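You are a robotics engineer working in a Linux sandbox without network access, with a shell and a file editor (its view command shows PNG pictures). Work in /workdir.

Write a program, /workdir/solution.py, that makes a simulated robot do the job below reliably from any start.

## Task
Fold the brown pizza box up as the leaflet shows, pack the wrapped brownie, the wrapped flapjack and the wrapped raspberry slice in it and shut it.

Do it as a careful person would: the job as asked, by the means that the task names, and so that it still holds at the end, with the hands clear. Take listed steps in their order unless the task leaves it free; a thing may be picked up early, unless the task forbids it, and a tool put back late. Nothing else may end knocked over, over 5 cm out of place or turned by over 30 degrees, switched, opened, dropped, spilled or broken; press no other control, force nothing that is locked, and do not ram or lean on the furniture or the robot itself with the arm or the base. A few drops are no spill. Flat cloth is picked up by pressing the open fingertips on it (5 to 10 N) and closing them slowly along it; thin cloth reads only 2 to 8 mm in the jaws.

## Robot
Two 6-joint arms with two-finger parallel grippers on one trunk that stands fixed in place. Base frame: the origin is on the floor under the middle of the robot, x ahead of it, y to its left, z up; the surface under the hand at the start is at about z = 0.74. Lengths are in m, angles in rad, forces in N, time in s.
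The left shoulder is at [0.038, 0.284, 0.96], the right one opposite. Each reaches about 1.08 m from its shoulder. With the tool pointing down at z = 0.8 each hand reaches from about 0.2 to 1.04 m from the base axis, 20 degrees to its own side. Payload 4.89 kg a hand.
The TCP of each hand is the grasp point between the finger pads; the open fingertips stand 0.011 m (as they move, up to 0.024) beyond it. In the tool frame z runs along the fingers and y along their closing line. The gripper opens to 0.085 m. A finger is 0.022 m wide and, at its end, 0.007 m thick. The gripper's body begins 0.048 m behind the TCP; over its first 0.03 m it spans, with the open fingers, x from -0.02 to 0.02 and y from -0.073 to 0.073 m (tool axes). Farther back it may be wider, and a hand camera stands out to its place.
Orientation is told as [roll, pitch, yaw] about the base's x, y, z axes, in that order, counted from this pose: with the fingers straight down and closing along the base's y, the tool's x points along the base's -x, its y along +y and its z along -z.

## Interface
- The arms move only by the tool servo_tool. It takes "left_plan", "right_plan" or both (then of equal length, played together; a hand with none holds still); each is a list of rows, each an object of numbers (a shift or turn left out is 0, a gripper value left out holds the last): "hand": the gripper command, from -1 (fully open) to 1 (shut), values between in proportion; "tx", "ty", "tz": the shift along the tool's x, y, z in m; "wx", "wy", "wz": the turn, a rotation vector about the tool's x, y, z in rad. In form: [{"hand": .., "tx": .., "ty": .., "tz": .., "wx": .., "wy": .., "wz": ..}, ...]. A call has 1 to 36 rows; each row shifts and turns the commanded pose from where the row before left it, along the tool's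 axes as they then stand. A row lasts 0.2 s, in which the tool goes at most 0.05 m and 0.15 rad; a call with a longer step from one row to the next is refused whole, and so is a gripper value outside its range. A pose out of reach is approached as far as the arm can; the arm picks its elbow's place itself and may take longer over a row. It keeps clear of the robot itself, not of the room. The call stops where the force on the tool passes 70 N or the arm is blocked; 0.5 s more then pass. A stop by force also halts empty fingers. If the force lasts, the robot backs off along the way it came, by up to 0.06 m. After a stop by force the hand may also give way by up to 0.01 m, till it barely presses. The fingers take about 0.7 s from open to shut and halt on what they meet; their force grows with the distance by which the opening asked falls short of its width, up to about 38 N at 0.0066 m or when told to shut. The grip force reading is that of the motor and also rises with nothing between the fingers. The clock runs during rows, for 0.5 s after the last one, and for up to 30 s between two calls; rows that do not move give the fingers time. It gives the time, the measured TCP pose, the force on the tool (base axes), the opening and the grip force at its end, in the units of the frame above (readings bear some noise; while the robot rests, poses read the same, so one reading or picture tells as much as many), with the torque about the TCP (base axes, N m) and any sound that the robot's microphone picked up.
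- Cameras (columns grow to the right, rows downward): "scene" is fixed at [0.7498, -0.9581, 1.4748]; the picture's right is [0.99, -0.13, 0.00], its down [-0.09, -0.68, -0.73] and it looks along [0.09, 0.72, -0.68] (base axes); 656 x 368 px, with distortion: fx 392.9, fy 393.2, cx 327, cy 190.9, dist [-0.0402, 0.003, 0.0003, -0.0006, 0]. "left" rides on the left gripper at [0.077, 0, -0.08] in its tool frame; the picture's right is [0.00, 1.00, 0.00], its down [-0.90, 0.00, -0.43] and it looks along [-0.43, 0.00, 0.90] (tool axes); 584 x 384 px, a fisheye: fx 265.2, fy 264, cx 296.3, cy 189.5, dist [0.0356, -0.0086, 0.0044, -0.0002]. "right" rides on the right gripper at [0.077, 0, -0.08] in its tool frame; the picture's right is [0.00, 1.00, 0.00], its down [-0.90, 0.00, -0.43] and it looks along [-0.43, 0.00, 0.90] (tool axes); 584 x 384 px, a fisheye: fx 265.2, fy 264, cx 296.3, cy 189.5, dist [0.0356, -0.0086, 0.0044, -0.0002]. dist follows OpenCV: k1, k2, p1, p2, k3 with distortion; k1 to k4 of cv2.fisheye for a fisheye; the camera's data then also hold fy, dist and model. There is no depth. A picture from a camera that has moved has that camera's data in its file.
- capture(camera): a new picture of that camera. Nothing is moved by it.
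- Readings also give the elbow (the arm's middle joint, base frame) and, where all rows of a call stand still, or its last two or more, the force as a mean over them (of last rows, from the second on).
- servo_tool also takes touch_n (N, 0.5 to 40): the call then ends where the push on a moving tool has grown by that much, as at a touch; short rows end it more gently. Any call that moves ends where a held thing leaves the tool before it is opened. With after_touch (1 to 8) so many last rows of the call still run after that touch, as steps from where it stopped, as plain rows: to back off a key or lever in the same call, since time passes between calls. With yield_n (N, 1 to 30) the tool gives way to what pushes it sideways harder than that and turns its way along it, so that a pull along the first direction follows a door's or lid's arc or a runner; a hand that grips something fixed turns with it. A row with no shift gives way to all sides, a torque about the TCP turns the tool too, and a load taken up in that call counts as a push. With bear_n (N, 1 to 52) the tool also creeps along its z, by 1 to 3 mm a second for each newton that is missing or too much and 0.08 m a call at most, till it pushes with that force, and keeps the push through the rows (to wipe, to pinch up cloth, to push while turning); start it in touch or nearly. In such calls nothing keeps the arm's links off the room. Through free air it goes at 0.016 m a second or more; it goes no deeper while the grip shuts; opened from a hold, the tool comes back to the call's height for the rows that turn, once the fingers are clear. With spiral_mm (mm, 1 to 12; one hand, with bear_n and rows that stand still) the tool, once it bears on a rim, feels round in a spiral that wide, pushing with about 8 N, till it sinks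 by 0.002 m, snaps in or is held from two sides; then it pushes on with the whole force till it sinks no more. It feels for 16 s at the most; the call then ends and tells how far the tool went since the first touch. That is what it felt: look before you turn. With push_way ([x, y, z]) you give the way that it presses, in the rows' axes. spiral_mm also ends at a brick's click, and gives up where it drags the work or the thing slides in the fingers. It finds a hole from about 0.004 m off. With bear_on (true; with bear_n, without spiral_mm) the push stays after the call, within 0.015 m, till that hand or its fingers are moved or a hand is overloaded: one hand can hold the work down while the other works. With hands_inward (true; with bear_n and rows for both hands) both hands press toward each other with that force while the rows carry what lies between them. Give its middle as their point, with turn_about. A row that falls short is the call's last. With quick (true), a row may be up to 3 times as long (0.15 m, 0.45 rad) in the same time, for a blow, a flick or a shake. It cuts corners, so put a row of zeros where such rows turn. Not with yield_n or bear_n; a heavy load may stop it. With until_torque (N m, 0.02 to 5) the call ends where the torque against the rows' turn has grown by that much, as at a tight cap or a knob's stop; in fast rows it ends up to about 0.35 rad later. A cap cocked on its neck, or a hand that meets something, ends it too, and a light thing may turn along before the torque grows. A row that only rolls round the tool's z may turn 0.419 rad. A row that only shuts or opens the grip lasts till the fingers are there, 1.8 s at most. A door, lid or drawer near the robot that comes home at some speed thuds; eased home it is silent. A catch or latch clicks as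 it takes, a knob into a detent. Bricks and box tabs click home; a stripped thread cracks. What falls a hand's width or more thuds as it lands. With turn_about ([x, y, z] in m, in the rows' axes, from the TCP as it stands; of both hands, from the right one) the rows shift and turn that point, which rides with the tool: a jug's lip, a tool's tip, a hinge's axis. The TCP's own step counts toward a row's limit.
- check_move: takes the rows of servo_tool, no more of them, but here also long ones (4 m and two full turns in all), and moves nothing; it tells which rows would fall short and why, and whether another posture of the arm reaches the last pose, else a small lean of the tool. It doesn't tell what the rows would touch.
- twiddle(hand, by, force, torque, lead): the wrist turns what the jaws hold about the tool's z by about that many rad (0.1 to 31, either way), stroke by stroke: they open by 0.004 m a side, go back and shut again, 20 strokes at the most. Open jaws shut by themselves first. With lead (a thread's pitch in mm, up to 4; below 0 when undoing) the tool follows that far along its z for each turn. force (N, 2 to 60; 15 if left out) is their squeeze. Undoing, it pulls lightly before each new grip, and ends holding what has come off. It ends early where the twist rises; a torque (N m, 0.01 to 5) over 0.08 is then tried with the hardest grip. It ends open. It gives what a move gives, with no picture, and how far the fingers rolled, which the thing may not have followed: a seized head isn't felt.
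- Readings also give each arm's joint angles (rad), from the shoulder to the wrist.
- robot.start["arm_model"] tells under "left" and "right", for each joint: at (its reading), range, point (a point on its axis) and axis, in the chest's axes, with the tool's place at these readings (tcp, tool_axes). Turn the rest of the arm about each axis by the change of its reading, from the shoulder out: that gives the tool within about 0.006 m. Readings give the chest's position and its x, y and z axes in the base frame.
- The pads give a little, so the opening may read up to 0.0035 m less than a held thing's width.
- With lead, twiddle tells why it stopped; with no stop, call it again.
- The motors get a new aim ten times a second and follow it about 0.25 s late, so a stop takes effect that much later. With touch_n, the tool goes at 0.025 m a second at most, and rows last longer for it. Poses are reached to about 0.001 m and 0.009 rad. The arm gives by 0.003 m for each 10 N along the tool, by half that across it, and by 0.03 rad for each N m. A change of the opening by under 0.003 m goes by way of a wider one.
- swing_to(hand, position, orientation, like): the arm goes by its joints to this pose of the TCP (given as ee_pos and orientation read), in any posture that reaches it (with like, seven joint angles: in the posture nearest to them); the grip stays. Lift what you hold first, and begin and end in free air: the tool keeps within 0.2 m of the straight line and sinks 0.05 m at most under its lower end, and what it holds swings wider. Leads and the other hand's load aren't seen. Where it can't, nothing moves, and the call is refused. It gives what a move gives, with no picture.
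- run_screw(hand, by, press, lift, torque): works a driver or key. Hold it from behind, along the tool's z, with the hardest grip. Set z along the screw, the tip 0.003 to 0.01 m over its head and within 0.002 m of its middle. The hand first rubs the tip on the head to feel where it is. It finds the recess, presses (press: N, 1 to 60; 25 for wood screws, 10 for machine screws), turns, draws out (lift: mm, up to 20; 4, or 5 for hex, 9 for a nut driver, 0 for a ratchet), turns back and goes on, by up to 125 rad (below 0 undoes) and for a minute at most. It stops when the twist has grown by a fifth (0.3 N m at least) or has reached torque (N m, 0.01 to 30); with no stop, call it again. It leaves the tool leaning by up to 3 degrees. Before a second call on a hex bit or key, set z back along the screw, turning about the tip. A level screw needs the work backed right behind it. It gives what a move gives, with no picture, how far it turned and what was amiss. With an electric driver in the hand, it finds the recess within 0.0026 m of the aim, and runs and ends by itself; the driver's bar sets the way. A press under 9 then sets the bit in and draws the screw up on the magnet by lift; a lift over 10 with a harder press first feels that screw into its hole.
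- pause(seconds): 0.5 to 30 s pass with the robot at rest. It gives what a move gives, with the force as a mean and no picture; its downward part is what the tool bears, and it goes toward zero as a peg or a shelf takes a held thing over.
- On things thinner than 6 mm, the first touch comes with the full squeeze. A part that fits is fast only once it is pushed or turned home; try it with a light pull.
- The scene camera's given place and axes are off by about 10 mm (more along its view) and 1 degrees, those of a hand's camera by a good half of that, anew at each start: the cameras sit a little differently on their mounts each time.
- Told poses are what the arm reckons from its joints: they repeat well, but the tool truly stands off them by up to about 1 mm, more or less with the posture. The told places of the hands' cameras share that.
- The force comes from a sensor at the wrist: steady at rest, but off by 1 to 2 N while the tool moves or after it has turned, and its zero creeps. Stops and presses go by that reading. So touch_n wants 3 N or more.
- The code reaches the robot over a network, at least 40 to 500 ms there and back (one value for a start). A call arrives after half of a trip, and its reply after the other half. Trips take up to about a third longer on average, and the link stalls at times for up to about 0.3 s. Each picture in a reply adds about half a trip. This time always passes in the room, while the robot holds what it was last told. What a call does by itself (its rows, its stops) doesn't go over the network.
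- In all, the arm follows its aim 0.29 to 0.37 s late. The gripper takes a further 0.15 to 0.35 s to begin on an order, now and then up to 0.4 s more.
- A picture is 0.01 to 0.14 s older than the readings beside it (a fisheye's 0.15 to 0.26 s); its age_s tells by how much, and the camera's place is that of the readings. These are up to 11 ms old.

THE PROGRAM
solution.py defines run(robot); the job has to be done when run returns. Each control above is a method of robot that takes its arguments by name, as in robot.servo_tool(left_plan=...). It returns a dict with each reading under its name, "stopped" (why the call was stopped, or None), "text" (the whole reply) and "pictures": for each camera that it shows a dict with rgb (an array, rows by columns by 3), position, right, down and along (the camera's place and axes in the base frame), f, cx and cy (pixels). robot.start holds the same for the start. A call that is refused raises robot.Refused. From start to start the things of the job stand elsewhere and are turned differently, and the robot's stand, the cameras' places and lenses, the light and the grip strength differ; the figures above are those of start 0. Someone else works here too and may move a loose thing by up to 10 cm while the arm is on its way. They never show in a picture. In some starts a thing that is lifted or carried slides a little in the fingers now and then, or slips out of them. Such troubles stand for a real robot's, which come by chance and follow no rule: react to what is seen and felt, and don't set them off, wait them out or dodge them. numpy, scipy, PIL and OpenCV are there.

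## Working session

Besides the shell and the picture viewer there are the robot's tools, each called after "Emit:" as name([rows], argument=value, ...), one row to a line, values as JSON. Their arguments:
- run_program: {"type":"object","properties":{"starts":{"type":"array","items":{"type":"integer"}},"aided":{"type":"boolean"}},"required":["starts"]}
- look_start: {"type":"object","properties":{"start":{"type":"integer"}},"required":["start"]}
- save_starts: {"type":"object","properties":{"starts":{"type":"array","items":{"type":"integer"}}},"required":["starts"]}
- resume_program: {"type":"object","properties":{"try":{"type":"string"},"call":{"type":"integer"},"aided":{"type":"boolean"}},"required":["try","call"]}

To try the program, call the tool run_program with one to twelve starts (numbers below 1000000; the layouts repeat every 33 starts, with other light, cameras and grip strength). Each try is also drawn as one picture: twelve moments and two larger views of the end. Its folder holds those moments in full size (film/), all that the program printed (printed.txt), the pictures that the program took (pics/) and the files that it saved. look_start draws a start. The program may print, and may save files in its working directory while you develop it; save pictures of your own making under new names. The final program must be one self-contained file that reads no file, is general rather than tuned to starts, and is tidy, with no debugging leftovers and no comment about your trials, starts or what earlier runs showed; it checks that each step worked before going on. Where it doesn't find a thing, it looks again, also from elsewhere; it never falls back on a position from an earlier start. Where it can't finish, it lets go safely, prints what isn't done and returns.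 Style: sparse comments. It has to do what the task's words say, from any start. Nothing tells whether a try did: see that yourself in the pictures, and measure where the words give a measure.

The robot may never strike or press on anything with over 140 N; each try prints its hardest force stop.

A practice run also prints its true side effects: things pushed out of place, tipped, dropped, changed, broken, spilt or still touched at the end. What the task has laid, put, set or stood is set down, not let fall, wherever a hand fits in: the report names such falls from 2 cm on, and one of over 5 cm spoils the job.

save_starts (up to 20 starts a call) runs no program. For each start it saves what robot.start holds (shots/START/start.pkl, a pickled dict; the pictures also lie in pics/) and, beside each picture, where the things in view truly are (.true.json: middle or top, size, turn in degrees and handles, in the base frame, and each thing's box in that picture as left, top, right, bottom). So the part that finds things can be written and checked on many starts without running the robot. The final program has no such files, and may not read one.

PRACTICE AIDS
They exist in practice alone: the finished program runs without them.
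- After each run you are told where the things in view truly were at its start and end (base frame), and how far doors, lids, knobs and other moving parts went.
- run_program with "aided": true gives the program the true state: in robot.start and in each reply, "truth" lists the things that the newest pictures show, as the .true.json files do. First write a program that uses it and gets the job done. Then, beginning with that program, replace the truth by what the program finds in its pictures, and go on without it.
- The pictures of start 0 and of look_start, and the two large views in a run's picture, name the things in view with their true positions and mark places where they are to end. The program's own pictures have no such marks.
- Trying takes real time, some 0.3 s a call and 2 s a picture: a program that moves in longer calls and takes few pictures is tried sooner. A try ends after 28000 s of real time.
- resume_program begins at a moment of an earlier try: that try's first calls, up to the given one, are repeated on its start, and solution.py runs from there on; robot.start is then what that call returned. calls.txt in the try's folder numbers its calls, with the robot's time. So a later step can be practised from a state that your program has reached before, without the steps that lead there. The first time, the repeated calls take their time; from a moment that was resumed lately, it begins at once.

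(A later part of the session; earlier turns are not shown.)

Emit:
run_program(starts=[2036,2037,2038,2039,2040,2041,2042,2043,2044,2045,2046,2047])

```text
start 2036: the program ran to its end; ended at 1126 s after 576 calls; force stops 0; side effects: none; picture: runs/066_start2036/film.png
truly, at the start (base frame, m): brown pizza box middle [0.792, -0.098, 0.741], turned -145.0 degrees; wrapped brownie middle [0.732, 0.164, 0.751], turned -12.0 degrees; brown pizza box inside top [0.793, -0.099, 0.743], turned -145.0 degrees; wrapped flapjack middle [0.82, 0.272, 0.751], turned 15.0 degrees; wrapped raspberry slice middle [0.956, 0.178, 0.751], turned -15.0 degrees; brown pizza box right side middle [0.695, -0.164, 0.741], turned to 0.0 degrees (shut 90.0, open 0.0); brown pizza box right front ear middle [0.626, -0.063, 0.741], turned to -0.0 degrees (shut 90.0, open 0.0); brown pizza box right back ear middle [0.764, -0.264, 0.741], turned to 0.0 degrees (shut 90.0, open 0.0); brown pizza box front wall middle [0.722, 0.003, 0.741], turned to -0.0 degrees (shut 90.0, open 0.0); brown pizza box back wall middle [0.861, -0.199, 0.741], turned to -0.0 degrees (shut 90.0, open 0.0); brown pizza box wall top middle [0.706, 0.027, 0.741], turned to -0.0 degrees (shut 90.0, open 0.0); brown pizza box inner wall middle [0.69, 0.05, 0.741], turned to 0.0 degrees (shut 90.0, open 0.0); brown pizza box right lid wing middle [0.841, -0.358, 0.741], turned to 0.0 degrees (shut 90.0, open 0.0); brown pizza box left front ear middle [0.819, 0.069, 0.741], turned to -0.0 degrees (shut 90.0, open 0.0)
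truly, at the end (base frame, m): brown pizza box middle [0.747, -0.007, 0.741], turned 178.0 degrees; brown pizza box back wall middle [0.744, -0.104, 0.767], turned to 87.5 degrees (shut 90.0, open 0.0); brown pizza box wall top middle [0.749, 0.087, 0.792], turned to 92.2 degrees (shut 90.0, open 0.0); brown pizza box front wall middle [0.75, 0.09, 0.767], turned to 89.4 degrees (shut 90.0, open 0.0)
truly, parts that move: brown pizza box right side turns from 90 (shut) to 0 (open) degrees: 0 at the start, -0.1 to 143.1 on the way, 89.6 at the end; brown pizza box right front ear turns from 90 (shut) to 0 (open) degrees: -0 at the start, -19.6 to 155.5 on the way, 89.6 at the end; brown pizza box right back ear turns from 90 (shut) to 0 (open) degrees: 0 at the start, -19.5 to 153.6 on the way, 89.7 at the end; brown pizza box front wall turns from 90 (shut) to 0 (open) degrees: -0 at the start, -0.1 to 90.6 on the way, 89.4 at the end; brown pizza box back wall turns from 90 (shut) to 0 (open) degrees: -0 at the start, -1.5 to 90.5 on the way, 87.5 at the end; brown pizza box wall top turns from 90 (shut) to 0 (open) degrees: -0 at the start, -0.1 to 93.6 on the way, 92.2 at the end; brown pizza box inner wall turns from 90 (shut) to 0 (open) degrees: 0 at the start, 0 to 127.1 on the way, 87 at the end; brown pizza box right lid wing turns from 90 (shut) to 0 (open) degrees: 0 at the start, 0 to 156.2 on the way, 88.7 at the end
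Could not fold the sides up yet: the brownie slipped out of the fingers.
The box is folded, packed and shut.

start 2037: the program ran to its end; ended at 1125 s after 593 calls; force stops 0; side effects: none; picture: runs/066_start2037/film.png
truly, at the start (base frame, m): brown pizza box middle [0.772, -0.213, 0.741], turned -173.0 degrees; wrapped brownie middle [0.625, 0.01, 0.751], turned -85.0 degrees; brown pizza box inside top [0.772, -0.215, 0.743], turned -173.0 degrees; wrapped flapjack middle [0.751, 0.072, 0.751], turned 122.0 degrees; wrapped raspberry slice middle [0.876, 0.032, 0.751], turned 158.0 degrees; brown pizza box right back ear middle [0.671, -0.349, 0.741], turned to 0.0 degrees (shut 90.0, open 0.0); brown pizza box right side middle [0.655, -0.228, 0.741], turned to 0.0 degrees (shut 90.0, open 0.0); brown pizza box right lid wing middle [0.697, -0.467, 0.741], turned to 0.0 degrees (shut 90.0, open 0.0); brown pizza box back wall middle [0.787, -0.334, 0.741], turned to -0.0 degrees (shut 90.0, open 0.0); brown pizza box right front ear middle [0.64, -0.106, 0.741], turned to -0.0 degrees (shut 90.0, open 0.0); brown pizza box lid middle [0.802, -0.45, 0.741], turned to 0.0 degrees (shut 90.0, open 0.0); brown pizza box inner wall middle [0.748, -0.035, 0.741], turned to 0.0 degrees (shut 90.0, open 0.0); brown pizza box wall top middle [0.752, -0.063, 0.741], turned to -0.0 degrees (shut 90.0, open 0.0); brown pizza box front wall middle [0.756, -0.092, 0.741], turned to -0.0 degrees (shut 90.0, open 0.0); brown pizza box lid flap middle [0.817, -0.562, 0.741], turned to 0.0 degrees (shut 90.0, open 0.0)
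truly, at the end (base frame, m): brown pizza box right back ear middle [0.678, -0.098, 0.767], turned to 89.5 degrees (shut 90.0, open 0.0); brown pizza box wall top middle [0.745, 0.088, 0.792], turned to 92.3 degrees (shut 90.0, open 0.0); brown pizza box back wall middle [0.742, -0.104, 0.767], turned to 87.5 degrees (shut 90.0, open 0.0); brown pizza box front wall middle [0.745, 0.091, 0.767], turned to 89.5 degrees (shut 90.0, open 0.0); brown pizza box inner wall middle [0.745, 0.084, 0.767], turned to 86.9 degrees (shut 90.0, open 0.0); brown pizza box lid flap middle [0.745, 0.079, 0.772], turned to 87.2 degrees (shut 90.0, open 0.0)
truly, parts that move: brown pizza box right back ear turns from 90 (shut) to 0 (open) degrees: 0 at the start, -13.9 to 154.8 on the way, 89.5 at the end; brown pizza box right side turns from 90 (shut) to 0 (open) degrees: 0 at the start, 0 to 141.3 on the way, 89.5 at the end; brown pizza box right lid wing turns from 90 (shut) to 0 (open) degrees: 0 at the start, 0 to 155 on the way, 88.7 at the end; brown pizza box back wall turns from 90 (shut) to 0 (open) degrees: -0 at the start, -1.1 to 90.5 on the way, 87.5 at the end; brown pizza box right front ear turns from 90 (shut) to 0 (open) degrees: -0 at the start, -13.9 to 154.2 on the way, 89.6 at the end; brown pizza box lid turns from 90 (shut) to 0 (open) degrees: 0 at the start, -2.3 to 92.4 on the way, 92.4 at the end; brown pizza box inner wall turns from 90 (shut) to 0 (open) degrees: 0 at the start, 0 to 125.3 on the way, 86.9 at the end; brown pizza box wall top turns from 90 (shut) to 0 (open) degrees: -0 at the start, -0.2 to 94.9 on the way, 92.3 at the end
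The box is folded, packed and shut.

start 2038: the program ran to its end; ended at 1197 s after 631 calls; force stops 0; side effects: none; picture: runs/066_start2038/film.png
truly, at the start (base frame, m): brown pizza box middle [0.793, -0.263, 0.741], turned 174.0 degrees; wrapped brownie middle [0.684, 0.076, 0.751], turned 90.0 degrees; brown pizza box inside top [0.792, -0.264, 0.743], turned 174.0 degrees; wrapped flapjack middle [0.853, 0.205, 0.751], turned -122.0 degrees; wrapped raspberry slice middle [0.825, 0.057, 0.751], turned -169.0 degrees; brown pizza box right back ear middle [0.663, -0.371, 0.741], turned to 0.0 degrees (shut 90.0, open 0.0); brown pizza box right side middle [0.676, -0.25, 0.741], turned to 0.0 degrees (shut 90.0, open 0.0); brown pizza box back wall middle [0.78, -0.384, 0.741], turned to -0.0 degrees (shut 90.0, open 0.0); brown pizza box right lid wing middle [0.66, -0.493, 0.741], turned to 0.0 degrees (shut 90.0, open 0.0); brown pizza box lid middle [0.767, -0.501, 0.741], turned to 0.0 degrees (shut 90.0, open 0.0); brown pizza box right front ear middle [0.689, -0.129, 0.741], turned to -0.0 degrees (shut 90.0, open 0.0); brown pizza box left back ear middle [0.896, -0.396, 0.741], turned to 0.0 degrees (shut 90.0, open 0.0); brown pizza box front wall middle [0.806, -0.141, 0.741], turned to -0.0 degrees (shut 90.0, open 0.0); brown pizza box left side middle [0.909, -0.275, 0.741], turned to 0.0 degrees (shut 90.0, open 0.0); brown pizza box left lid wing middle [0.873, -0.516, 0.741], turned to 0.0 degrees (shut 90.0, open 0.0); brown pizza box lid flap middle [0.755, -0.613, 0.741], turned to 0.0 degrees (shut 90.0, open 0.0)
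truly, at the end (base frame, m): brown pizza box middle [0.745, -0.001, 0.741], turned 179.0 degrees; brown pizza box wall top middle [0.748, 0.093, 0.792], turned to 92.1 degrees (shut 90.0, open 0.0); brown pizza box back wall middle [0.743, -0.098, 0.767], turned to 87.6 degrees (shut 90.0, open 0.0); brown pizza box front wall middle [0.748, 0.096, 0.767], turned to 89.4 degrees (shut 90.0, open 0.0); brown pizza box inner wall middle [0.748, 0.089, 0.767], turned to 87.1 degrees (shut 90.0, open 0.0); brown pizza box lid flap middle [0.747, 0.084, 0.77], turned to 86.9 degrees (shut 90.0, open 0.0)
truly, parts that move: brown pizza box right back ear turns from 90 (shut) to 0 (open) degrees: 0 at the start, -17.7 to 156.1 on the way, 89.9 at the end; brown pizza box right side turns from 90 (shut) to 0 (open) degrees: 0 at the start, 0 to 142.5 on the way, 89.5 at the end; brown pizza box back wall turns from 90 (shut) to 0 (open) degrees: -0 at the start, -1.8 to 90.5 on the way, 87.6 at the end; brown pizza box right lid wing turns from 90 (shut) to 0 (open) degrees: 0 at the start, 0 to 156.2 on the way, 88.1 at the end; brown pizza box lid turns from 90 (shut) to 0 (open) degrees: 0 at the start, -2.3 to 92.8 on the way, 92.8 at the end; brown pizza box right front ear turns from 90 (shut) to 0 (open) degrees: -0 at the start, -17.7 to 157.1 on the way, 89.6 at the end; brown pizza box left back ear turns from 90 (shut) to 0 (open) degrees: 0 at the start, -18.8 to 153.7 on the way, 89.8 at the end; brown pizza box front wall turns from 90 (shut) to 0 (open) degrees: -0 at the start, -0.1 to 90.6 on the way, 89.4 at the end
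The box is folded, packed and shut.

start 2039: the program ran to its end; ended at 1026 s after 571 calls; force stops 0; side effects: none; picture: runs/066_start2039/film.png
truly, at the start (base frame, m): brown pizza box middle [0.83, -0.157, 0.741], turned -179.0 degrees; wrapped brownie middle [0.731, 0.234, 0.751], turned 26.0 degrees; brown pizza box inside top [0.83, -0.159, 0.743], turned -179.0 degrees; wrapped flapjack middle [0.954, 0.092, 0.751], turned -133.0 degrees; wrapped raspberry slice middle [0.866, 0.299, 0.751], turned -111.0 degrees; brown pizza box right side middle [0.713, -0.159, 0.741], turned to 0.0 degrees (shut 90.0, open 0.0); brown pizza box right back ear middle [0.715, -0.28, 0.741], turned to 0.0 degrees (shut 90.0, open 0.0); brown pizza box right front ear middle [0.711, -0.036, 0.741], turned to -0.0 degrees (shut 90.0, open 0.0); brown pizza box back wall middle [0.832, -0.279, 0.741], turned to -0.0 degrees (shut 90.0, open 0.0); brown pizza box right lid wing middle [0.726, -0.401, 0.741], turned to 0.0 degrees (shut 90.0, open 0.0); brown pizza box front wall middle [0.828, -0.035, 0.741], turned to -0.0 degrees (shut 90.0, open 0.0); brown pizza box wall top middle [0.828, -0.006, 0.741], turned to -0.0 degrees (shut 90.0, open 0.0); brown pizza box inner wall middle [0.827, 0.023, 0.741], turned to 0.0 degrees (shut 90.0, open 0.0); brown pizza box lid middle [0.833, -0.396, 0.741], turned to 0.0 degrees (shut 90.0, open 0.0); brown pizza box left side middle [0.947, -0.155, 0.741], turned to 0.0 degrees (shut 90.0, open 0.0); brown pizza box left back ear middle [0.949, -0.277, 0.741], turned to 0.0 degrees (shut 90.0, open 0.0)
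truly, at the end (base frame, m): brown pizza box wall top middle [0.748, 0.088, 0.792], turned to 90.8 degrees (shut 90.0, open 0.0); brown pizza box back wall middle [0.743, -0.103, 0.767], turned to 87.5 degrees (shut 90.0, open 0.0); brown pizza box front wall middle [0.748, 0.091, 0.767], turned to 89.4 degrees (shut 90.0, open 0.0); brown pizza box inner wall middle [0.748, 0.084, 0.767], turned to 88.4 degrees (shut 90.0, open 0.0); brown pizza box lid flap middle [0.747, 0.08, 0.771], turned to 87.1 degrees (shut 90.0, open 0.0)
truly, parts that move: brown pizza box right side turns from 90 (shut) to 0 (open) degrees: 0 at the start, 0 to 142.3 on the way, 89.4 at the end; brown pizza box right back ear turns from 90 (shut) to 0 (open) degrees: 0 at the start, -17.2 to 155.3 on the way, 89.5 at the end; brown pizza box right front ear turns from 90 (shut) to 0 (open) degrees: -0 at the start, -17.3 to 154.2 on the way, 89.6 at the end; brown pizza box back wall turns from 90 (shut) to 0 (open) degrees: -0 at the start, -0.9 to 90.5 on the way, 87.5 at the end; brown pizza box right lid wing turns from 90 (shut) to 0 (open) degrees: 0 at the start, 0 to 154.7 on the way, 89.3 at the end; brown pizza box front wall turns from 90 (shut) to 0 (open) degrees: -0 at the start, -0.1 to 90.6 on the way, 89.4 at the end; brown pizza box wall top turns from 90 (shut) to 0 (open) degrees: -0 at the start, -0.1 to 92.6 on the way, 90.8 at the end; brown pizza box inner wall turns from 90 (shut) to 0 (open) degrees: 0 at the start, -0.1 to 125 on the way, 88.4 at the end
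The box is folded, packed and shut.

start 2040: the program ran to its end; ended at 971 s after 549 calls; force stops 0; side effects: none; picture: runs/066_start2040/film.png
truly, at the start (base frame, m): brown pizza box middle [0.794, -0.061, 0.741], turned 161.0 degrees; wrapped brownie middle [0.667, 0.2, 0.751], turned 9.0 degrees; brown pizza box inside top [0.794, -0.063, 0.743], turned 161.0 degrees; wrapped flapjack middle [0.724, 0.317, 0.751], turned -92.0 degrees; wrapped raspberry slice middle [0.868, 0.276, 0.751], turned -25.0 degrees; brown pizza box right back ear middle [0.643, -0.137, 0.741], turned to 0.0 degrees (shut 90.0, open 0.0); brown pizza box right lid wing middle [0.612, -0.254, 0.741], turned to 0.0 degrees (shut 90.0, open 0.0); brown pizza box back wall middle [0.754, -0.176, 0.741], turned to -0.0 degrees (shut 90.0, open 0.0); brown pizza box right side middle [0.684, -0.022, 0.741], turned to 0.0 degrees (shut 90.0, open 0.0); brown pizza box lid middle [0.714, -0.287, 0.741], turned to 0.0 degrees (shut 90.0, open 0.0); brown pizza box lid flap middle [0.677, -0.393, 0.741], turned to 0.0 degrees (shut 90.0, open 0.0); brown pizza box left lid wing middle [0.814, -0.326, 0.741], turned to 0.0 degrees (shut 90.0, open 0.0); brown pizza box left back ear middle [0.864, -0.215, 0.741], turned to 0.0 degrees (shut 90.0, open 0.0); brown pizza box right front ear middle [0.725, 0.093, 0.741], turned to -0.0 degrees (shut 90.0, open 0.0); brown pizza box left side middle [0.905, -0.1, 0.741], turned to 0.0 degrees (shut 90.0, open 0.0); brown pizza box front wall middle [0.835, 0.054, 0.741], turned to -0.0 degrees (shut 90.0, open 0.0)
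truly, at the end (base frame, m): brown pizza box middle [0.746, -0.005, 0.741], turned 179.0 degrees; brown pizza box wall top middle [0.747, 0.089, 0.792], turned to 92.5 degrees (shut 90.0, open 0.0); brown pizza box back wall middle [0.744, -0.102, 0.767], turned to 87.5 degrees (shut 90.0, open 0.0); brown pizza box front wall middle [0.747, 0.092, 0.767], turned to 89.5 degrees (shut 90.0, open 0.0); brown pizza box inner wall middle [0.747, 0.085, 0.767], turned to 86.7 degrees (shut 90.0, open 0.0); brown pizza box lid flap middle [0.747, 0.081, 0.772], turned to 87.3 degrees (shut 90.0, open 0.0)
truly, parts that move: brown pizza box right back ear turns from 90 (shut) to 0 (open) degrees: 0 at the start, -15.8 to 155.1 on the way, 89.7 at the end; brown pizza box right lid wing turns from 90 (shut) to 0 (open) degrees: 0 at the start, 0 to 155.3 on the way, 89.3 at the end; brown pizza box back wall turns from 90 (shut) to 0 (open) degrees: -0 at the start, -1 to 90.5 on the way, 87.5 at the end; brown pizza box right side turns from 90 (shut) to 0 (open) degrees: 0 at the start, 0 to 141.9 on the way, 89.6 at the end; brown pizza box lid turns from 90 (shut) to 0 (open) degrees: 0 at the start, -2.4 to 92.4 on the way, 92.4 at the end; brown pizza box lid flap turns from 90 (shut) to 0 (open) degrees: 0 at the start, 0 to 111.1 on the way, 87.3 at the end; brown pizza box left lid wing turns from 90 (shut) to 0 (open) degrees: 0 at the start, 0 to 157.2 on the way, 93.7 at the end; brown pizza box left back ear turns from 90 (shut) to 0 (open) degrees: 0 at the start, -14 to 155.9 on the way, 89.4 at the end
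The box is folded, packed and shut.

start 2041: the program ran to its end; ended at 1285 s after 629 calls; force stops 0; side effects: none; picture: runs/066_start2041/film.png
truly, at the start (base frame, m): brown pizza box middle [0.805, -0.194, 0.741], turned -163.0 degrees; wrapped brownie middle [0.945, 0.203, 0.751], turned 29.0 degrees; brown pizza box inside top [0.806, -0.196, 0.743], turned -163.0 degrees; wrapped flapjack middle [0.763, 0.089, 0.751], turned -91.0 degrees; wrapped raspberry slice middle [0.974, 0.069, 0.751], turned 172.0 degrees; brown pizza box right side middle [0.694, -0.229, 0.741], turned to 0.0 degrees (shut 90.0, open 0.0); brown pizza box right back ear middle [0.73, -0.345, 0.741], turned to 0.0 degrees (shut 90.0, open 0.0); brown pizza box right front ear middle [0.657, -0.112, 0.741], turned to -0.0 degrees (shut 90.0, open 0.0); brown pizza box back wall middle [0.842, -0.311, 0.741], turned to -0.0 degrees (shut 90.0, open 0.0); brown pizza box right lid wing middle [0.776, -0.458, 0.741], turned to 0.0 degrees (shut 90.0, open 0.0); brown pizza box front wall middle [0.769, -0.077, 0.741], turned to -0.0 degrees (shut 90.0, open 0.0); brown pizza box wall top middle [0.76, -0.05, 0.741], turned to -0.0 degrees (shut 90.0, open 0.0); brown pizza box lid middle [0.877, -0.422, 0.741], turned to 0.0 degrees (shut 90.0, open 0.0); brown pizza box inner wall middle [0.752, -0.023, 0.741], turned to 0.0 degrees (shut 90.0, open 0.0); brown pizza box left side middle [0.917, -0.159, 0.741], turned to 0.0 degrees (shut 90.0, open 0.0); brown pizza box left back ear middle [0.953, -0.275, 0.741], turned to 0.0 degrees (shut 90.0, open 0.0)
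truly, at the end (base frame, m): brown pizza box middle [0.742, -0.006, 0.741], turned -180.0 degrees; brown pizza box wall top middle [0.742, 0.087, 0.792], turned to 92.1 degrees (shut 90.0, open 0.0); brown pizza box back wall middle [0.743, -0.104, 0.767], turned to 87.5 degrees (shut 90.0, open 0.0); brown pizza box front wall middle [0.742, 0.091, 0.767], turned to 89.4 degrees (shut 90.0, open 0.0); brown pizza box inner wall middle [0.742, 0.083, 0.767], turned to 87.1 degrees (shut 90.0, open 0.0); brown pizza box lid flap middle [0.742, 0.079, 0.772], turned to 87.4 degrees (shut 90.0, open 0.0)
truly, parts that move: brown pizza box right side turns from 90 (shut) to 0 (open) degrees: 0 at the start, -0.1 to 143.2 on the way, 89.6 at the end; brown pizza box right back ear turns from 90 (shut) to 0 (open) degrees: 0 at the start, -19.6 to 155.6 on the way, 89.7 at the end; brown pizza box right front ear turns from 90 (shut) to 0 (open) degrees: -0 at the start, -19.6 to 155.2 on the way, 89.6 at the end; brown pizza box back wall turns from 90 (shut) to 0 (open) degrees: -0 at the start, -0.9 to 90.5 on the way, 87.5 at the end; brown pizza box right lid wing turns from 90 (shut) to 0 (open) degrees: 0 at the start, 0 to 153.8 on the way, 89.2 at the end; brown pizza box front wall turns from 90 (shut) to 0 (open) degrees: -0 at the start, -0.1 to 90.6 on the way, 89.4 at the end; brown pizza box wall top turns from 90 (shut) to 0 (open) degrees: -0 at the start, -0 to 94.9 on the way, 92.1 at the end; brown pizza box lid turns from 90 (shut) to 0 (open) degrees: 0 at the start, -2.4 to 92.3 on the way, 92.3 at the end
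Could not fold the wings up yet: the wing stands at only 3 degrees.
The box is folded, packed and shut.

start 2042: the program ran to its end; ended at 1087 s after 580 calls; force stops 0; side effects: none; picture: runs/066_start2042/film.png
truly, at the start (base frame, m): brown pizza box middle [0.74, -0.139, 0.741], turned 179.0 degrees; wrapped brownie middle [0.676, 0.226, 0.751], turned 152.0 degrees; brown pizza box inside top [0.74, -0.141, 0.743], turned 179.0 degrees; wrapped flapjack middle [0.891, 0.317, 0.751], turned 137.0 degrees; wrapped raspberry slice middle [0.852, 0.176, 0.751], turned -73.0 degrees; brown pizza box back wall middle [0.738, -0.262, 0.741], turned to -0.0 degrees (shut 90.0, open 0.0); brown pizza box lid middle [0.736, -0.379, 0.741], turned to 0.0 degrees (shut 90.0, open 0.0); brown pizza box right back ear middle [0.621, -0.259, 0.741], turned to 0.0 degrees (shut 90.0, open 0.0); brown pizza box right lid wing middle [0.629, -0.38, 0.741], turned to 0.0 degrees (shut 90.0, open 0.0); brown pizza box left back ear middle [0.855, -0.263, 0.741], turned to 0.0 degrees (shut 90.0, open 0.0); brown pizza box left lid wing middle [0.843, -0.384, 0.741], turned to 0.0 degrees (shut 90.0, open 0.0); brown pizza box lid flap middle [0.735, -0.491, 0.741], turned to 0.0 degrees (shut 90.0, open 0.0); brown pizza box right side middle [0.623, -0.138, 0.741], turned to 0.0 degrees (shut 90.0, open 0.0); brown pizza box left side middle [0.857, -0.141, 0.741], turned to 0.0 degrees (shut 90.0, open 0.0); brown pizza box front wall middle [0.742, -0.017, 0.741], turned to -0.0 degrees (shut 90.0, open 0.0); brown pizza box right front ear middle [0.625, -0.015, 0.741], turned to -0.0 degrees (shut 90.0, open 0.0)
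truly, at the end (base frame, m): brown pizza box middle [0.745, -0.006, 0.741], turned 179.0 degrees; brown pizza box wall top middle [0.746, 0.088, 0.792], turned to 92.6 degrees (shut 90.0, open 0.0); brown pizza box back wall middle [0.744, -0.104, 0.767], turned to 87.5 degrees (shut 90.0, open 0.0); brown pizza box front wall middle [0.746, 0.091, 0.767], turned to 89.5 degrees (shut 90.0, open 0.0); brown pizza box inner wall middle [0.746, 0.084, 0.767], turned to 86.6 degrees (shut 90.0, open 0.0); brown pizza box lid flap middle [0.746, 0.079, 0.771], turned to 87.1 degrees (shut 90.0, open 0.0)
truly, parts that move: brown pizza box back wall turns from 90 (shut) to 0 (open) degrees: -0 at the start, -1.5 to 90.5 on the way, 87.5 at the end; brown pizza box lid turns from 90 (shut) to 0 (open) degrees: 0 at the start, -2.3 to 92.6 on the way, 92.6 at the end; brown pizza box right back ear turns from 90 (shut) to 0 (open) degrees: 0 at the start, -19.4 to 155.1 on the way, 89.6 at the end; brown pizza box right lid wing turns from 90 (shut) to 0 (open) degrees: 0 at the start, 0 to 155.6 on the way, 90.1 at the end; brown pizza box left back ear turns from 90 (shut) to 0 (open) degrees: 0 at the start, -14.3 to 156.5 on the way, 89.5 at the end; brown pizza box left lid wing turns from 90 (shut) to 0 (open) degrees: 0 at the start, 0 to 155 on the way, 92.3 at the end; brown pizza box lid flap turns from 90 (shut) to 0 (open) degrees: 0 at the start, 0 to 112.2 on the way, 87.1 at the end; brown pizza box right side turns from 90 (shut) to 0 (open) degrees: 0 at the start, 0 to 143.1 on the way, 89.6 at the end
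Could not fold the sides up yet: the raspberry slice slipped out of the fingers.
The box is folded, packed and shut.

start 2043: the program ran to its end; ended at 1343 s after 608 calls; force stops 0; side effects: none; picture: runs/066_start2043/film.png
truly, at the start (base frame, m): brown pizza box middle [0.754, -0.179, 0.741], turned -179.0 degrees; wrapped brownie middle [0.745, 0.097, 0.751], turned -173.0 degrees; brown pizza box inside top [0.754, -0.181, 0.743], turned -179.0 degrees; wrapped flapjack middle [0.759, 0.212, 0.751], turned -162.0 degrees; wrapped raspberry slice middle [0.944, 0.096, 0.751], turned 25.0 degrees; brown pizza box right side middle [0.637, -0.181, 0.741], turned to 0.0 degrees (shut 90.0, open 0.0); brown pizza box right front ear middle [0.635, -0.059, 0.741], turned to -0.0 degrees (shut 90.0, open 0.0); brown pizza box right back ear middle [0.639, -0.303, 0.741], turned to 0.0 degrees (shut 90.0, open 0.0); brown pizza box front wall middle [0.752, -0.057, 0.741], turned to -0.0 degrees (shut 90.0, open 0.0); brown pizza box wall top middle [0.751, -0.028, 0.741], turned to -0.0 degrees (shut 90.0, open 0.0); brown pizza box back wall middle [0.756, -0.301, 0.741], turned to -0.0 degrees (shut 90.0, open 0.0); brown pizza box inner wall middle [0.751, 0.0, 0.741], turned to 0.0 degrees (shut 90.0, open 0.0); brown pizza box right lid wing middle [0.651, -0.424, 0.741], turned to 0.0 degrees (shut 90.0, open 0.0); brown pizza box left side middle [0.871, -0.177, 0.741], turned to 0.0 degrees (shut 90.0, open 0.0); brown pizza box lid middle [0.758, -0.418, 0.741], turned to 0.0 degrees (shut 90.0, open 0.0)
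truly, at the end (base frame, m): brown pizza box wall top middle [0.745, 0.086, 0.792], turned to 92.3 degrees (shut 90.0, open 0.0); brown pizza box back wall middle [0.744, -0.105, 0.767], turned to 87.6 degrees (shut 90.0, open 0.0); brown pizza box front wall middle [0.745, 0.089, 0.767], turned to 89.5 degrees (shut 90.0, open 0.0); brown pizza box inner wall middle [0.745, 0.082, 0.767], turned to 86.9 degrees (shut 90.0, open 0.0)
truly, parts that move: brown pizza box right side turns from 90 (shut) to 0 (open) degrees: 0 at the start, -0.1 to 142.6 on the way, 89.6 at the end; brown pizza box right front ear turns from 90 (shut) to 0 (open) degrees: -0 at the start, -18.1 to 156.2 on the way, 89.6 at the end; brown pizza box right back ear turns from 90 (shut) to 0 (open) degrees: 0 at the start, -18 to 157 on the way, 90.1 at the end; brown pizza box front wall turns from 90 (shut) to 0 (open) degrees: -0 at the start, -0.1 to 90.6 on the way, 89.5 at the end; brown pizza box wall top turns from 90 (shut) to 0 (open) degrees: -0 at the start, -0.1 to 95.1 on the way, 92.3 at the end; brown pizza box back wall turns from 90 (shut) to 0 (open) degrees: -0 at the start, -1.5 to 90.5 on the way, 87.6 at the end; brown pizza box inner wall turns from 90 (shut) to 0 (open) degrees: 0 at the start, 0 to 125.5 on the way, 86.9 at the end; brown pizza box right lid wing turns from 90 (shut) to 0 (open) degrees: 0 at the start, 0 to 157.2 on the way, 90.6 at the end
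Could not fold the sides up yet: the raspberry slice slipped out of the fingers.
The box is folded, packed and shut.

start 2044: the program ran to its end; ended at 1223 s after 579 calls; force stops 0; side effects: none; picture: runs/066_start2044/film.png
truly, at the start (base frame, m): brown pizza box middle [0.797, -0.177, 0.741], turned -175.0 degrees; wrapped brownie middle [0.715, 0.356, 0.751], turned 70.0 degrees; brown pizza box inside top [0.797, -0.178, 0.743], turned -175.0 degrees; wrapped flapjack middle [0.869, 0.124, 0.751], turned 4.0 degrees; wrapped raspberry slice middle [1.035, 0.15, 0.751], turned -173.0 degrees; brown pizza box right back ear middle [0.69, -0.307, 0.741], turned to 0.0 degrees (shut 90.0, open 0.0); brown pizza box right side middle [0.68, -0.186, 0.741], turned to 0.0 degrees (shut 90.0, open 0.0); brown pizza box right lid wing middle [0.709, -0.427, 0.741], turned to 0.0 degrees (shut 90.0, open 0.0); brown pizza box right front ear middle [0.67, -0.064, 0.741], turned to -0.0 degrees (shut 90.0, open 0.0); brown pizza box back wall middle [0.807, -0.299, 0.741], turned to -0.0 degrees (shut 90.0, open 0.0)
truly, at the end (base frame, m): brown pizza box middle [0.747, -0.006, 0.741], turned 179.0 degrees; brown pizza box wall top middle [0.749, 0.087, 0.792], turned to 92.3 degrees (shut 90.0, open 0.0); brown pizza box back wall middle [0.745, -0.104, 0.767], turned to 87.6 degrees (shut 90.0, open 0.0); brown pizza box front wall middle [0.749, 0.091, 0.767], turned to 89.4 degrees (shut 90.0, open 0.0); brown pizza box inner wall middle [0.749, 0.083, 0.767], turned to 86.9 degrees (shut 90.0, open 0.0)
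truly, parts that move: brown pizza box right back ear turns from 90 (shut) to 0 (open) degrees: 0 at the start, -17.1 to 155.1 on the way, 90 at the end; brown pizza box right side turns from 90 (shut) to 0 (open) degrees: 0 at the start, 0 to 142.3 on the way, 89.6 at the end; brown pizza box right lid wing turns from 90 (shut) to 0 (open) degrees: 0 at the start, 0 to 154.3 on the way, 88.8 at the end; brown pizza box right front ear turns from 90 (shut) to 0 (open) degrees: -0 at the start, -17.2 to 155.4 on the way, 89.6 at the end; brown pizza box back wall turns from 90 (shut) to 0 (open) degrees: -0 at the start, -1.4 to 90.5 on the way, 87.6 at the end; brown pizza box lid turns from 90 (shut) to 0 (open) degrees: 0 at the start, -2.6 to 92.3 on the way, 92.3 at the end; brown pizza box left back ear turns from 90 (shut) to 0 (open) degrees: 0 at the start, -16 to 155.4 on the way, 90.1 at the end; brown pizza box left side turns from 90 (shut) to 0 (open) degrees: 0 at the start, 0 to 141.9 on the way, 89.6 at the end
The box is folded, packed and shut.

start 2045: the program ran to its end; ended at 1051 s after 580 calls; force stops 0; side effects: none; picture: runs/066_start2045/film.png
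truly, at the start (base frame, m): brown pizza box middle [0.782, -0.096, 0.741], turned 169.0 degrees; wrapped brownie middle [0.668, 0.177, 0.751], turned -85.0 degrees; brown pizza box inside top [0.782, -0.098, 0.743], turned 169.0 degrees; wrapped flapjack middle [0.859, 0.249, 0.751], turned -76.0 degrees; wrapped raspberry slice middle [1.019, -0.006, 0.751], turned 142.0 degrees; brown pizza box right back ear middle [0.644, -0.193, 0.741], turned to 0.0 degrees (shut 90.0, open 0.0); brown pizza box right side middle [0.668, -0.073, 0.741], turned to 0.0 degrees (shut 90.0, open 0.0); brown pizza box right lid wing middle [0.63, -0.313, 0.741], turned to 0.0 degrees (shut 90.0, open 0.0); brown pizza box back wall middle [0.759, -0.216, 0.741], turned to -0.0 degrees (shut 90.0, open 0.0); brown pizza box lid middle [0.736, -0.331, 0.741], turned to 0.0 degrees (shut 90.0, open 0.0); brown pizza box right front ear middle [0.692, 0.047, 0.741], turned to -0.0 degrees (shut 90.0, open 0.0); brown pizza box inner wall middle [0.818, 0.08, 0.741], turned to 0.0 degrees (shut 90.0, open 0.0); brown pizza box left back ear middle [0.873, -0.238, 0.741], turned to 0.0 degrees (shut 90.0, open 0.0); brown pizza box front wall middle [0.806, 0.024, 0.741], turned to -0.0 degrees (shut 90.0, open 0.0); brown pizza box lid flap middle [0.714, -0.441, 0.741], turned to 0.0 degrees (shut 90.0, open 0.0); brown pizza box left lid wing middle [0.84, -0.355, 0.741], turned to 0.0 degrees (shut 90.0, open 0.0)
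truly, at the end (base frame, m): brown pizza box middle [0.746, -0.005, 0.741], turned 179.0 degrees; brown pizza box wall top middle [0.748, 0.088, 0.792], turned to 92.5 degrees (shut 90.0, open 0.0); brown pizza box back wall middle [0.744, -0.103, 0.767], turned to 87.5 degrees (shut 90.0, open 0.0); brown pizza box front wall middle [0.748, 0.092, 0.767], turned to 89.5 degrees (shut 90.0, open 0.0); brown pizza box inner wall middle [0.747, 0.085, 0.767], turned to 86.7 degrees (shut 90.0, open 0.0); brown pizza box lid flap middle [0.747, 0.08, 0.772], turned to 87.3 degrees (shut 90.0, open 0.0)
truly, parts that move: brown pizza box right back ear turns from 90 (shut) to 0 (open) degrees: 0 at the start, -18 to 156.6 on the way, 89.4 at the end; brown pizza box right side turns from 90 (shut) to 0 (open) degrees: 0 at the start, 0 to 142.6 on the way, 89.6 at the end; brown pizza box right lid wing turns from 90 (shut) to 0 (open) degrees: 0 at the start, 0 to 153.9 on the way, 88 at the end; brown pizza box back wall turns from 90 (shut) to 0 (open) degrees: -0 at the start, -1 to 90.5 on the way, 87.5 at the end; brown pizza box lid turns from 90 (shut) to 0 (open) degrees: 0 at the start, -2.3 to 92.4 on the way, 92.4 at the end; brown pizza box right front ear turns from 90 (shut) to 0 (open) degrees: -0 at the start, -18.1 to 154.9 on the way, 89.6 at the end; brown pizza box inner wall turns from 90 (shut) to 0 (open) degrees: 0 at the start, 0 to 128 on the way, 86.7 at the end; brown pizza box left back ear turns from 90 (shut) to 0 (open) degrees: 0 at the start, -14.9 to 154.1 on the way, 89.4 at the end
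The box is folded, packed and shut.

start 2046: the program ran to its end; ended at 1086 s after 616 calls; force stops 0; side effects: none; picture: runs/066_start2046/film.png
truly, at the start (base frame, m): brown pizza box middle [0.78, -0.224, 0.741], turned -160.0 degrees; wrapped brownie middle [0.728, 0.062, 0.751], turned -86.0 degrees; brown pizza box inside top [0.78, -0.226, 0.743], turned -160.0 degrees; wrapped flapjack middle [0.837, 0.121, 0.751], turned -109.0 degrees; wrapped raspberry slice middle [0.991, 0.023, 0.751], turned 163.0 degrees; brown pizza box right side middle [0.67, -0.265, 0.741], turned to 0.0 degrees (shut 90.0, open 0.0); brown pizza box right front ear middle [0.627, -0.15, 0.741], turned to -0.0 degrees (shut 90.0, open 0.0); brown pizza box right back ear middle [0.712, -0.379, 0.741], turned to 0.0 degrees (shut 90.0, open 0.0); brown pizza box front wall middle [0.737, -0.11, 0.741], turned to -0.0 degrees (shut 90.0, open 0.0); brown pizza box wall top middle [0.727, -0.083, 0.741], turned to -0.0 degrees (shut 90.0, open 0.0); brown pizza box inner wall middle [0.717, -0.056, 0.741], turned to 0.0 degrees (shut 90.0, open 0.0); brown pizza box back wall middle [0.822, -0.339, 0.741], turned to -0.0 degrees (shut 90.0, open 0.0); brown pizza box right lid wing middle [0.763, -0.489, 0.741], turned to 0.0 degrees (shut 90.0, open 0.0); brown pizza box left side middle [0.89, -0.184, 0.741], turned to 0.0 degrees (shut 90.0, open 0.0); brown pizza box left front ear middle [0.847, -0.069, 0.741], turned to -0.0 degrees (shut 90.0, open 0.0); brown pizza box lid middle [0.863, -0.449, 0.741], turned to 0.0 degrees (shut 90.0, open 0.0)
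truly, at the end (base frame, m): brown pizza box middle [0.742, -0.006, 0.741], turned 179.0 degrees; brown pizza box wall top middle [0.744, 0.088, 0.793], turned to 89.8 degrees (shut 90.0, open 0.0); brown pizza box back wall middle [0.74, -0.103, 0.767], turned to 87.5 degrees (shut 90.0, open 0.0); brown pizza box front wall middle [0.744, 0.091, 0.767], turned to 89.4 degrees (shut 90.0, open 0.0); brown pizza box inner wall middle [0.744, 0.084, 0.767], turned to 89.4 degrees (shut 90.0, open 0.0); brown pizza box lid flap middle [0.744, 0.079, 0.772], turned to 87.3 degrees (shut 90.0, open 0.0)
truly, parts that move: brown pizza box right side turns from 90 (shut) to 0 (open) degrees: 0 at the start, 0 to 142.6 on the way, 89.3 at the end; brown pizza box right front ear turns from 90 (shut) to 0 (open) degrees: -0 at the start, -18 to 155.4 on the way, 89.6 at the end; brown pizza box right back ear turns from 90 (shut) to 0 (open) degrees: 0 at the start, -18 to 154.7 on the way, 89.4 at the end; brown pizza box front wall turns from 90 (shut) to 0 (open) degrees: -0 at the start, -0.1 to 90.5 on the way, 89.4 at the end; brown pizza box wall top turns from 90 (shut) to 0 (open) degrees: -0 at the start, -0.1 to 91.5 on the way, 89.8 at the end; brown pizza box inner wall turns from 90 (shut) to 0 (open) degrees: 0 at the start, 0 to 126.8 on the way, 89.4 at the end; brown pizza box back wall turns from 90 (shut) to 0 (open) degrees: -0 at the start, -1.3 to 90.5 on the way, 87.5 at the end; brown pizza box right lid wing turns from 90 (shut) to 0 (open) degrees: 0 at the start, 0 to 154.7 on the way, 88.1 at the end
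Could not fold the sides up yet: the flapjack slipped out of the fingers.
The box is folded, packed and shut.

start 2047: the program ran to its end; ended at 1142 s after 580 calls; force stops 0; side effects: none; picture: runs/066_start2047/film.png
truly, at the start (base frame, m): brown pizza box middle [0.739, -0.2, 0.741], turned -173.0 degrees; wrapped brownie middle [0.682, 0.141, 0.751], turned -86.0 degrees; brown pizza box inside top [0.739, -0.202, 0.743], turned -173.0 degrees; wrapped flapjack middle [0.754, 0.298, 0.751], turned -172.0 degrees; wrapped raspberry slice middle [0.931, 0.187, 0.751], turned 3.0 degrees; brown pizza box back wall middle [0.754, -0.322, 0.741], turned to -0.0 degrees (shut 90.0, open 0.0); brown pizza box right back ear middle [0.638, -0.336, 0.741], turned to 0.0 degrees (shut 90.0, open 0.0); brown pizza box lid middle [0.769, -0.438, 0.741], turned to 0.0 degrees (shut 90.0, open 0.0); brown pizza box left back ear middle [0.87, -0.307, 0.741], turned to 0.0 degrees (shut 90.0, open 0.0); brown pizza box right side middle [0.623, -0.215, 0.741], turned to 0.0 degrees (shut 90.0, open 0.0); brown pizza box right lid wing middle [0.663, -0.455, 0.741], turned to 0.0 degrees (shut 90.0, open 0.0); brown pizza box left side middle [0.855, -0.186, 0.741], turned to 0.0 degrees (shut 90.0, open 0.0); brown pizza box left lid wing middle [0.875, -0.428, 0.741], turned to 0.0 degrees (shut 90.0, open 0.0); brown pizza box front wall middle [0.723, -0.079, 0.741], turned to -0.0 degrees (shut 90.0, open 0.0); brown pizza box right front ear middle [0.607, -0.094, 0.741], turned to -0.0 degrees (shut 90.0, open 0.0); brown pizza box lid flap middle [0.783, -0.549, 0.741], turned to 0.0 degrees (shut 90.0, open 0.0)
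truly, at the end (base frame, m): brown pizza box middle [0.745, -0.005, 0.741], turned 180.0 degrees; brown pizza box right back ear middle [0.681, -0.098, 0.767], turned to 89.7 degrees (shut 90.0, open 0.0); brown pizza box wall top middle [0.746, 0.089, 0.792], turned to 92.4 degrees (shut 90.0, open 0.0); brown pizza box back wall middle [0.744, -0.103, 0.767], turned to 87.6 degrees (shut 90.0, open 0.0); brown pizza box front wall middle [0.746, 0.092, 0.767], turned to 89.5 degrees (shut 90.0, open 0.0); brown pizza box inner wall middle [0.746, 0.085, 0.767], turned to 86.8 degrees (shut 90.0, open 0.0); brown pizza box lid flap middle [0.746, 0.08, 0.769], turned to 86.5 degrees (shut 90.0, open 0.0)
truly, parts that move: brown pizza box back wall turns from 90 (shut) to 0 (open) degrees: -0 at the start, -0.9 to 90.5 on the way, 87.6 at the end; brown pizza box right back ear turns from 90 (shut) to 0 (open) degrees: 0 at the start, -18.6 to 156.7 on the way, 89.7 at the end; brown pizza box lid turns from 90 (shut) to 0 (open) degrees: 0 at the start, -2.4 to 93.3 on the way, 93.3 at the end; brown pizza box left back ear turns from 90 (shut) to 0 (open) degrees: 0 at the start, -14.2 to 152.3 on the way, 89.4 at the end; brown pizza box right side turns from 90 (shut) to 0 (open) degrees: 0 at the start, 0 to 142.8 on the way, 89.5 at the end; brown pizza box right lid wing turns from 90 (shut) to 0 (open) degrees: 0 at the start, 0 to 154.3 on the way, 89.2 at the end; brown pizza box left side turns from 90 (shut) to 0 (open) degrees: 0 at the start, 0 to 141.4 on the way, 89.5 at the end; brown pizza box left lid wing turns from 90 (shut) to 0 (open) degrees: 0 at the start, 0 to 155.4 on the way, 92.6 at the end
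The box is folded, packed and shut.
```

```bash
cd /workdir && cat tmp/ends.py && python3 tmp/ends.py 066
```

```text
import sys,glob,cv2,numpy as np
runs=sorted(glob.glob(f'/workdir/runs/{sys.argv[1]}_start*'))
for tag,pick in (('packed',-3),('shut',-1)):
    ims=[]
    for r in runs:
        f=sorted(glob.glob(r+'/pics/*_left.png'),key=lambda s:int(s.split('/')[-1].split('_')[0]))[pick]
        i=cv2.imread(f)[(0 if pick==-3 else 20):(280 if pick==-3 else 300),92:492].copy()
        cv2.putText(i,r.split('start')[-1]+' '+f.split('/')[-1][:-4],(5,18),0,0.55,(0,255,255),1); ims.append(i)
    while len(ims)%4: ims.append(ims[0]*0)
    cv2.imwrite(f'/workdir/tmp/{tag}.png',np.vstack([np.hstack(ims[i:i+4]) for i in range(0,len(ims),4)]))
```

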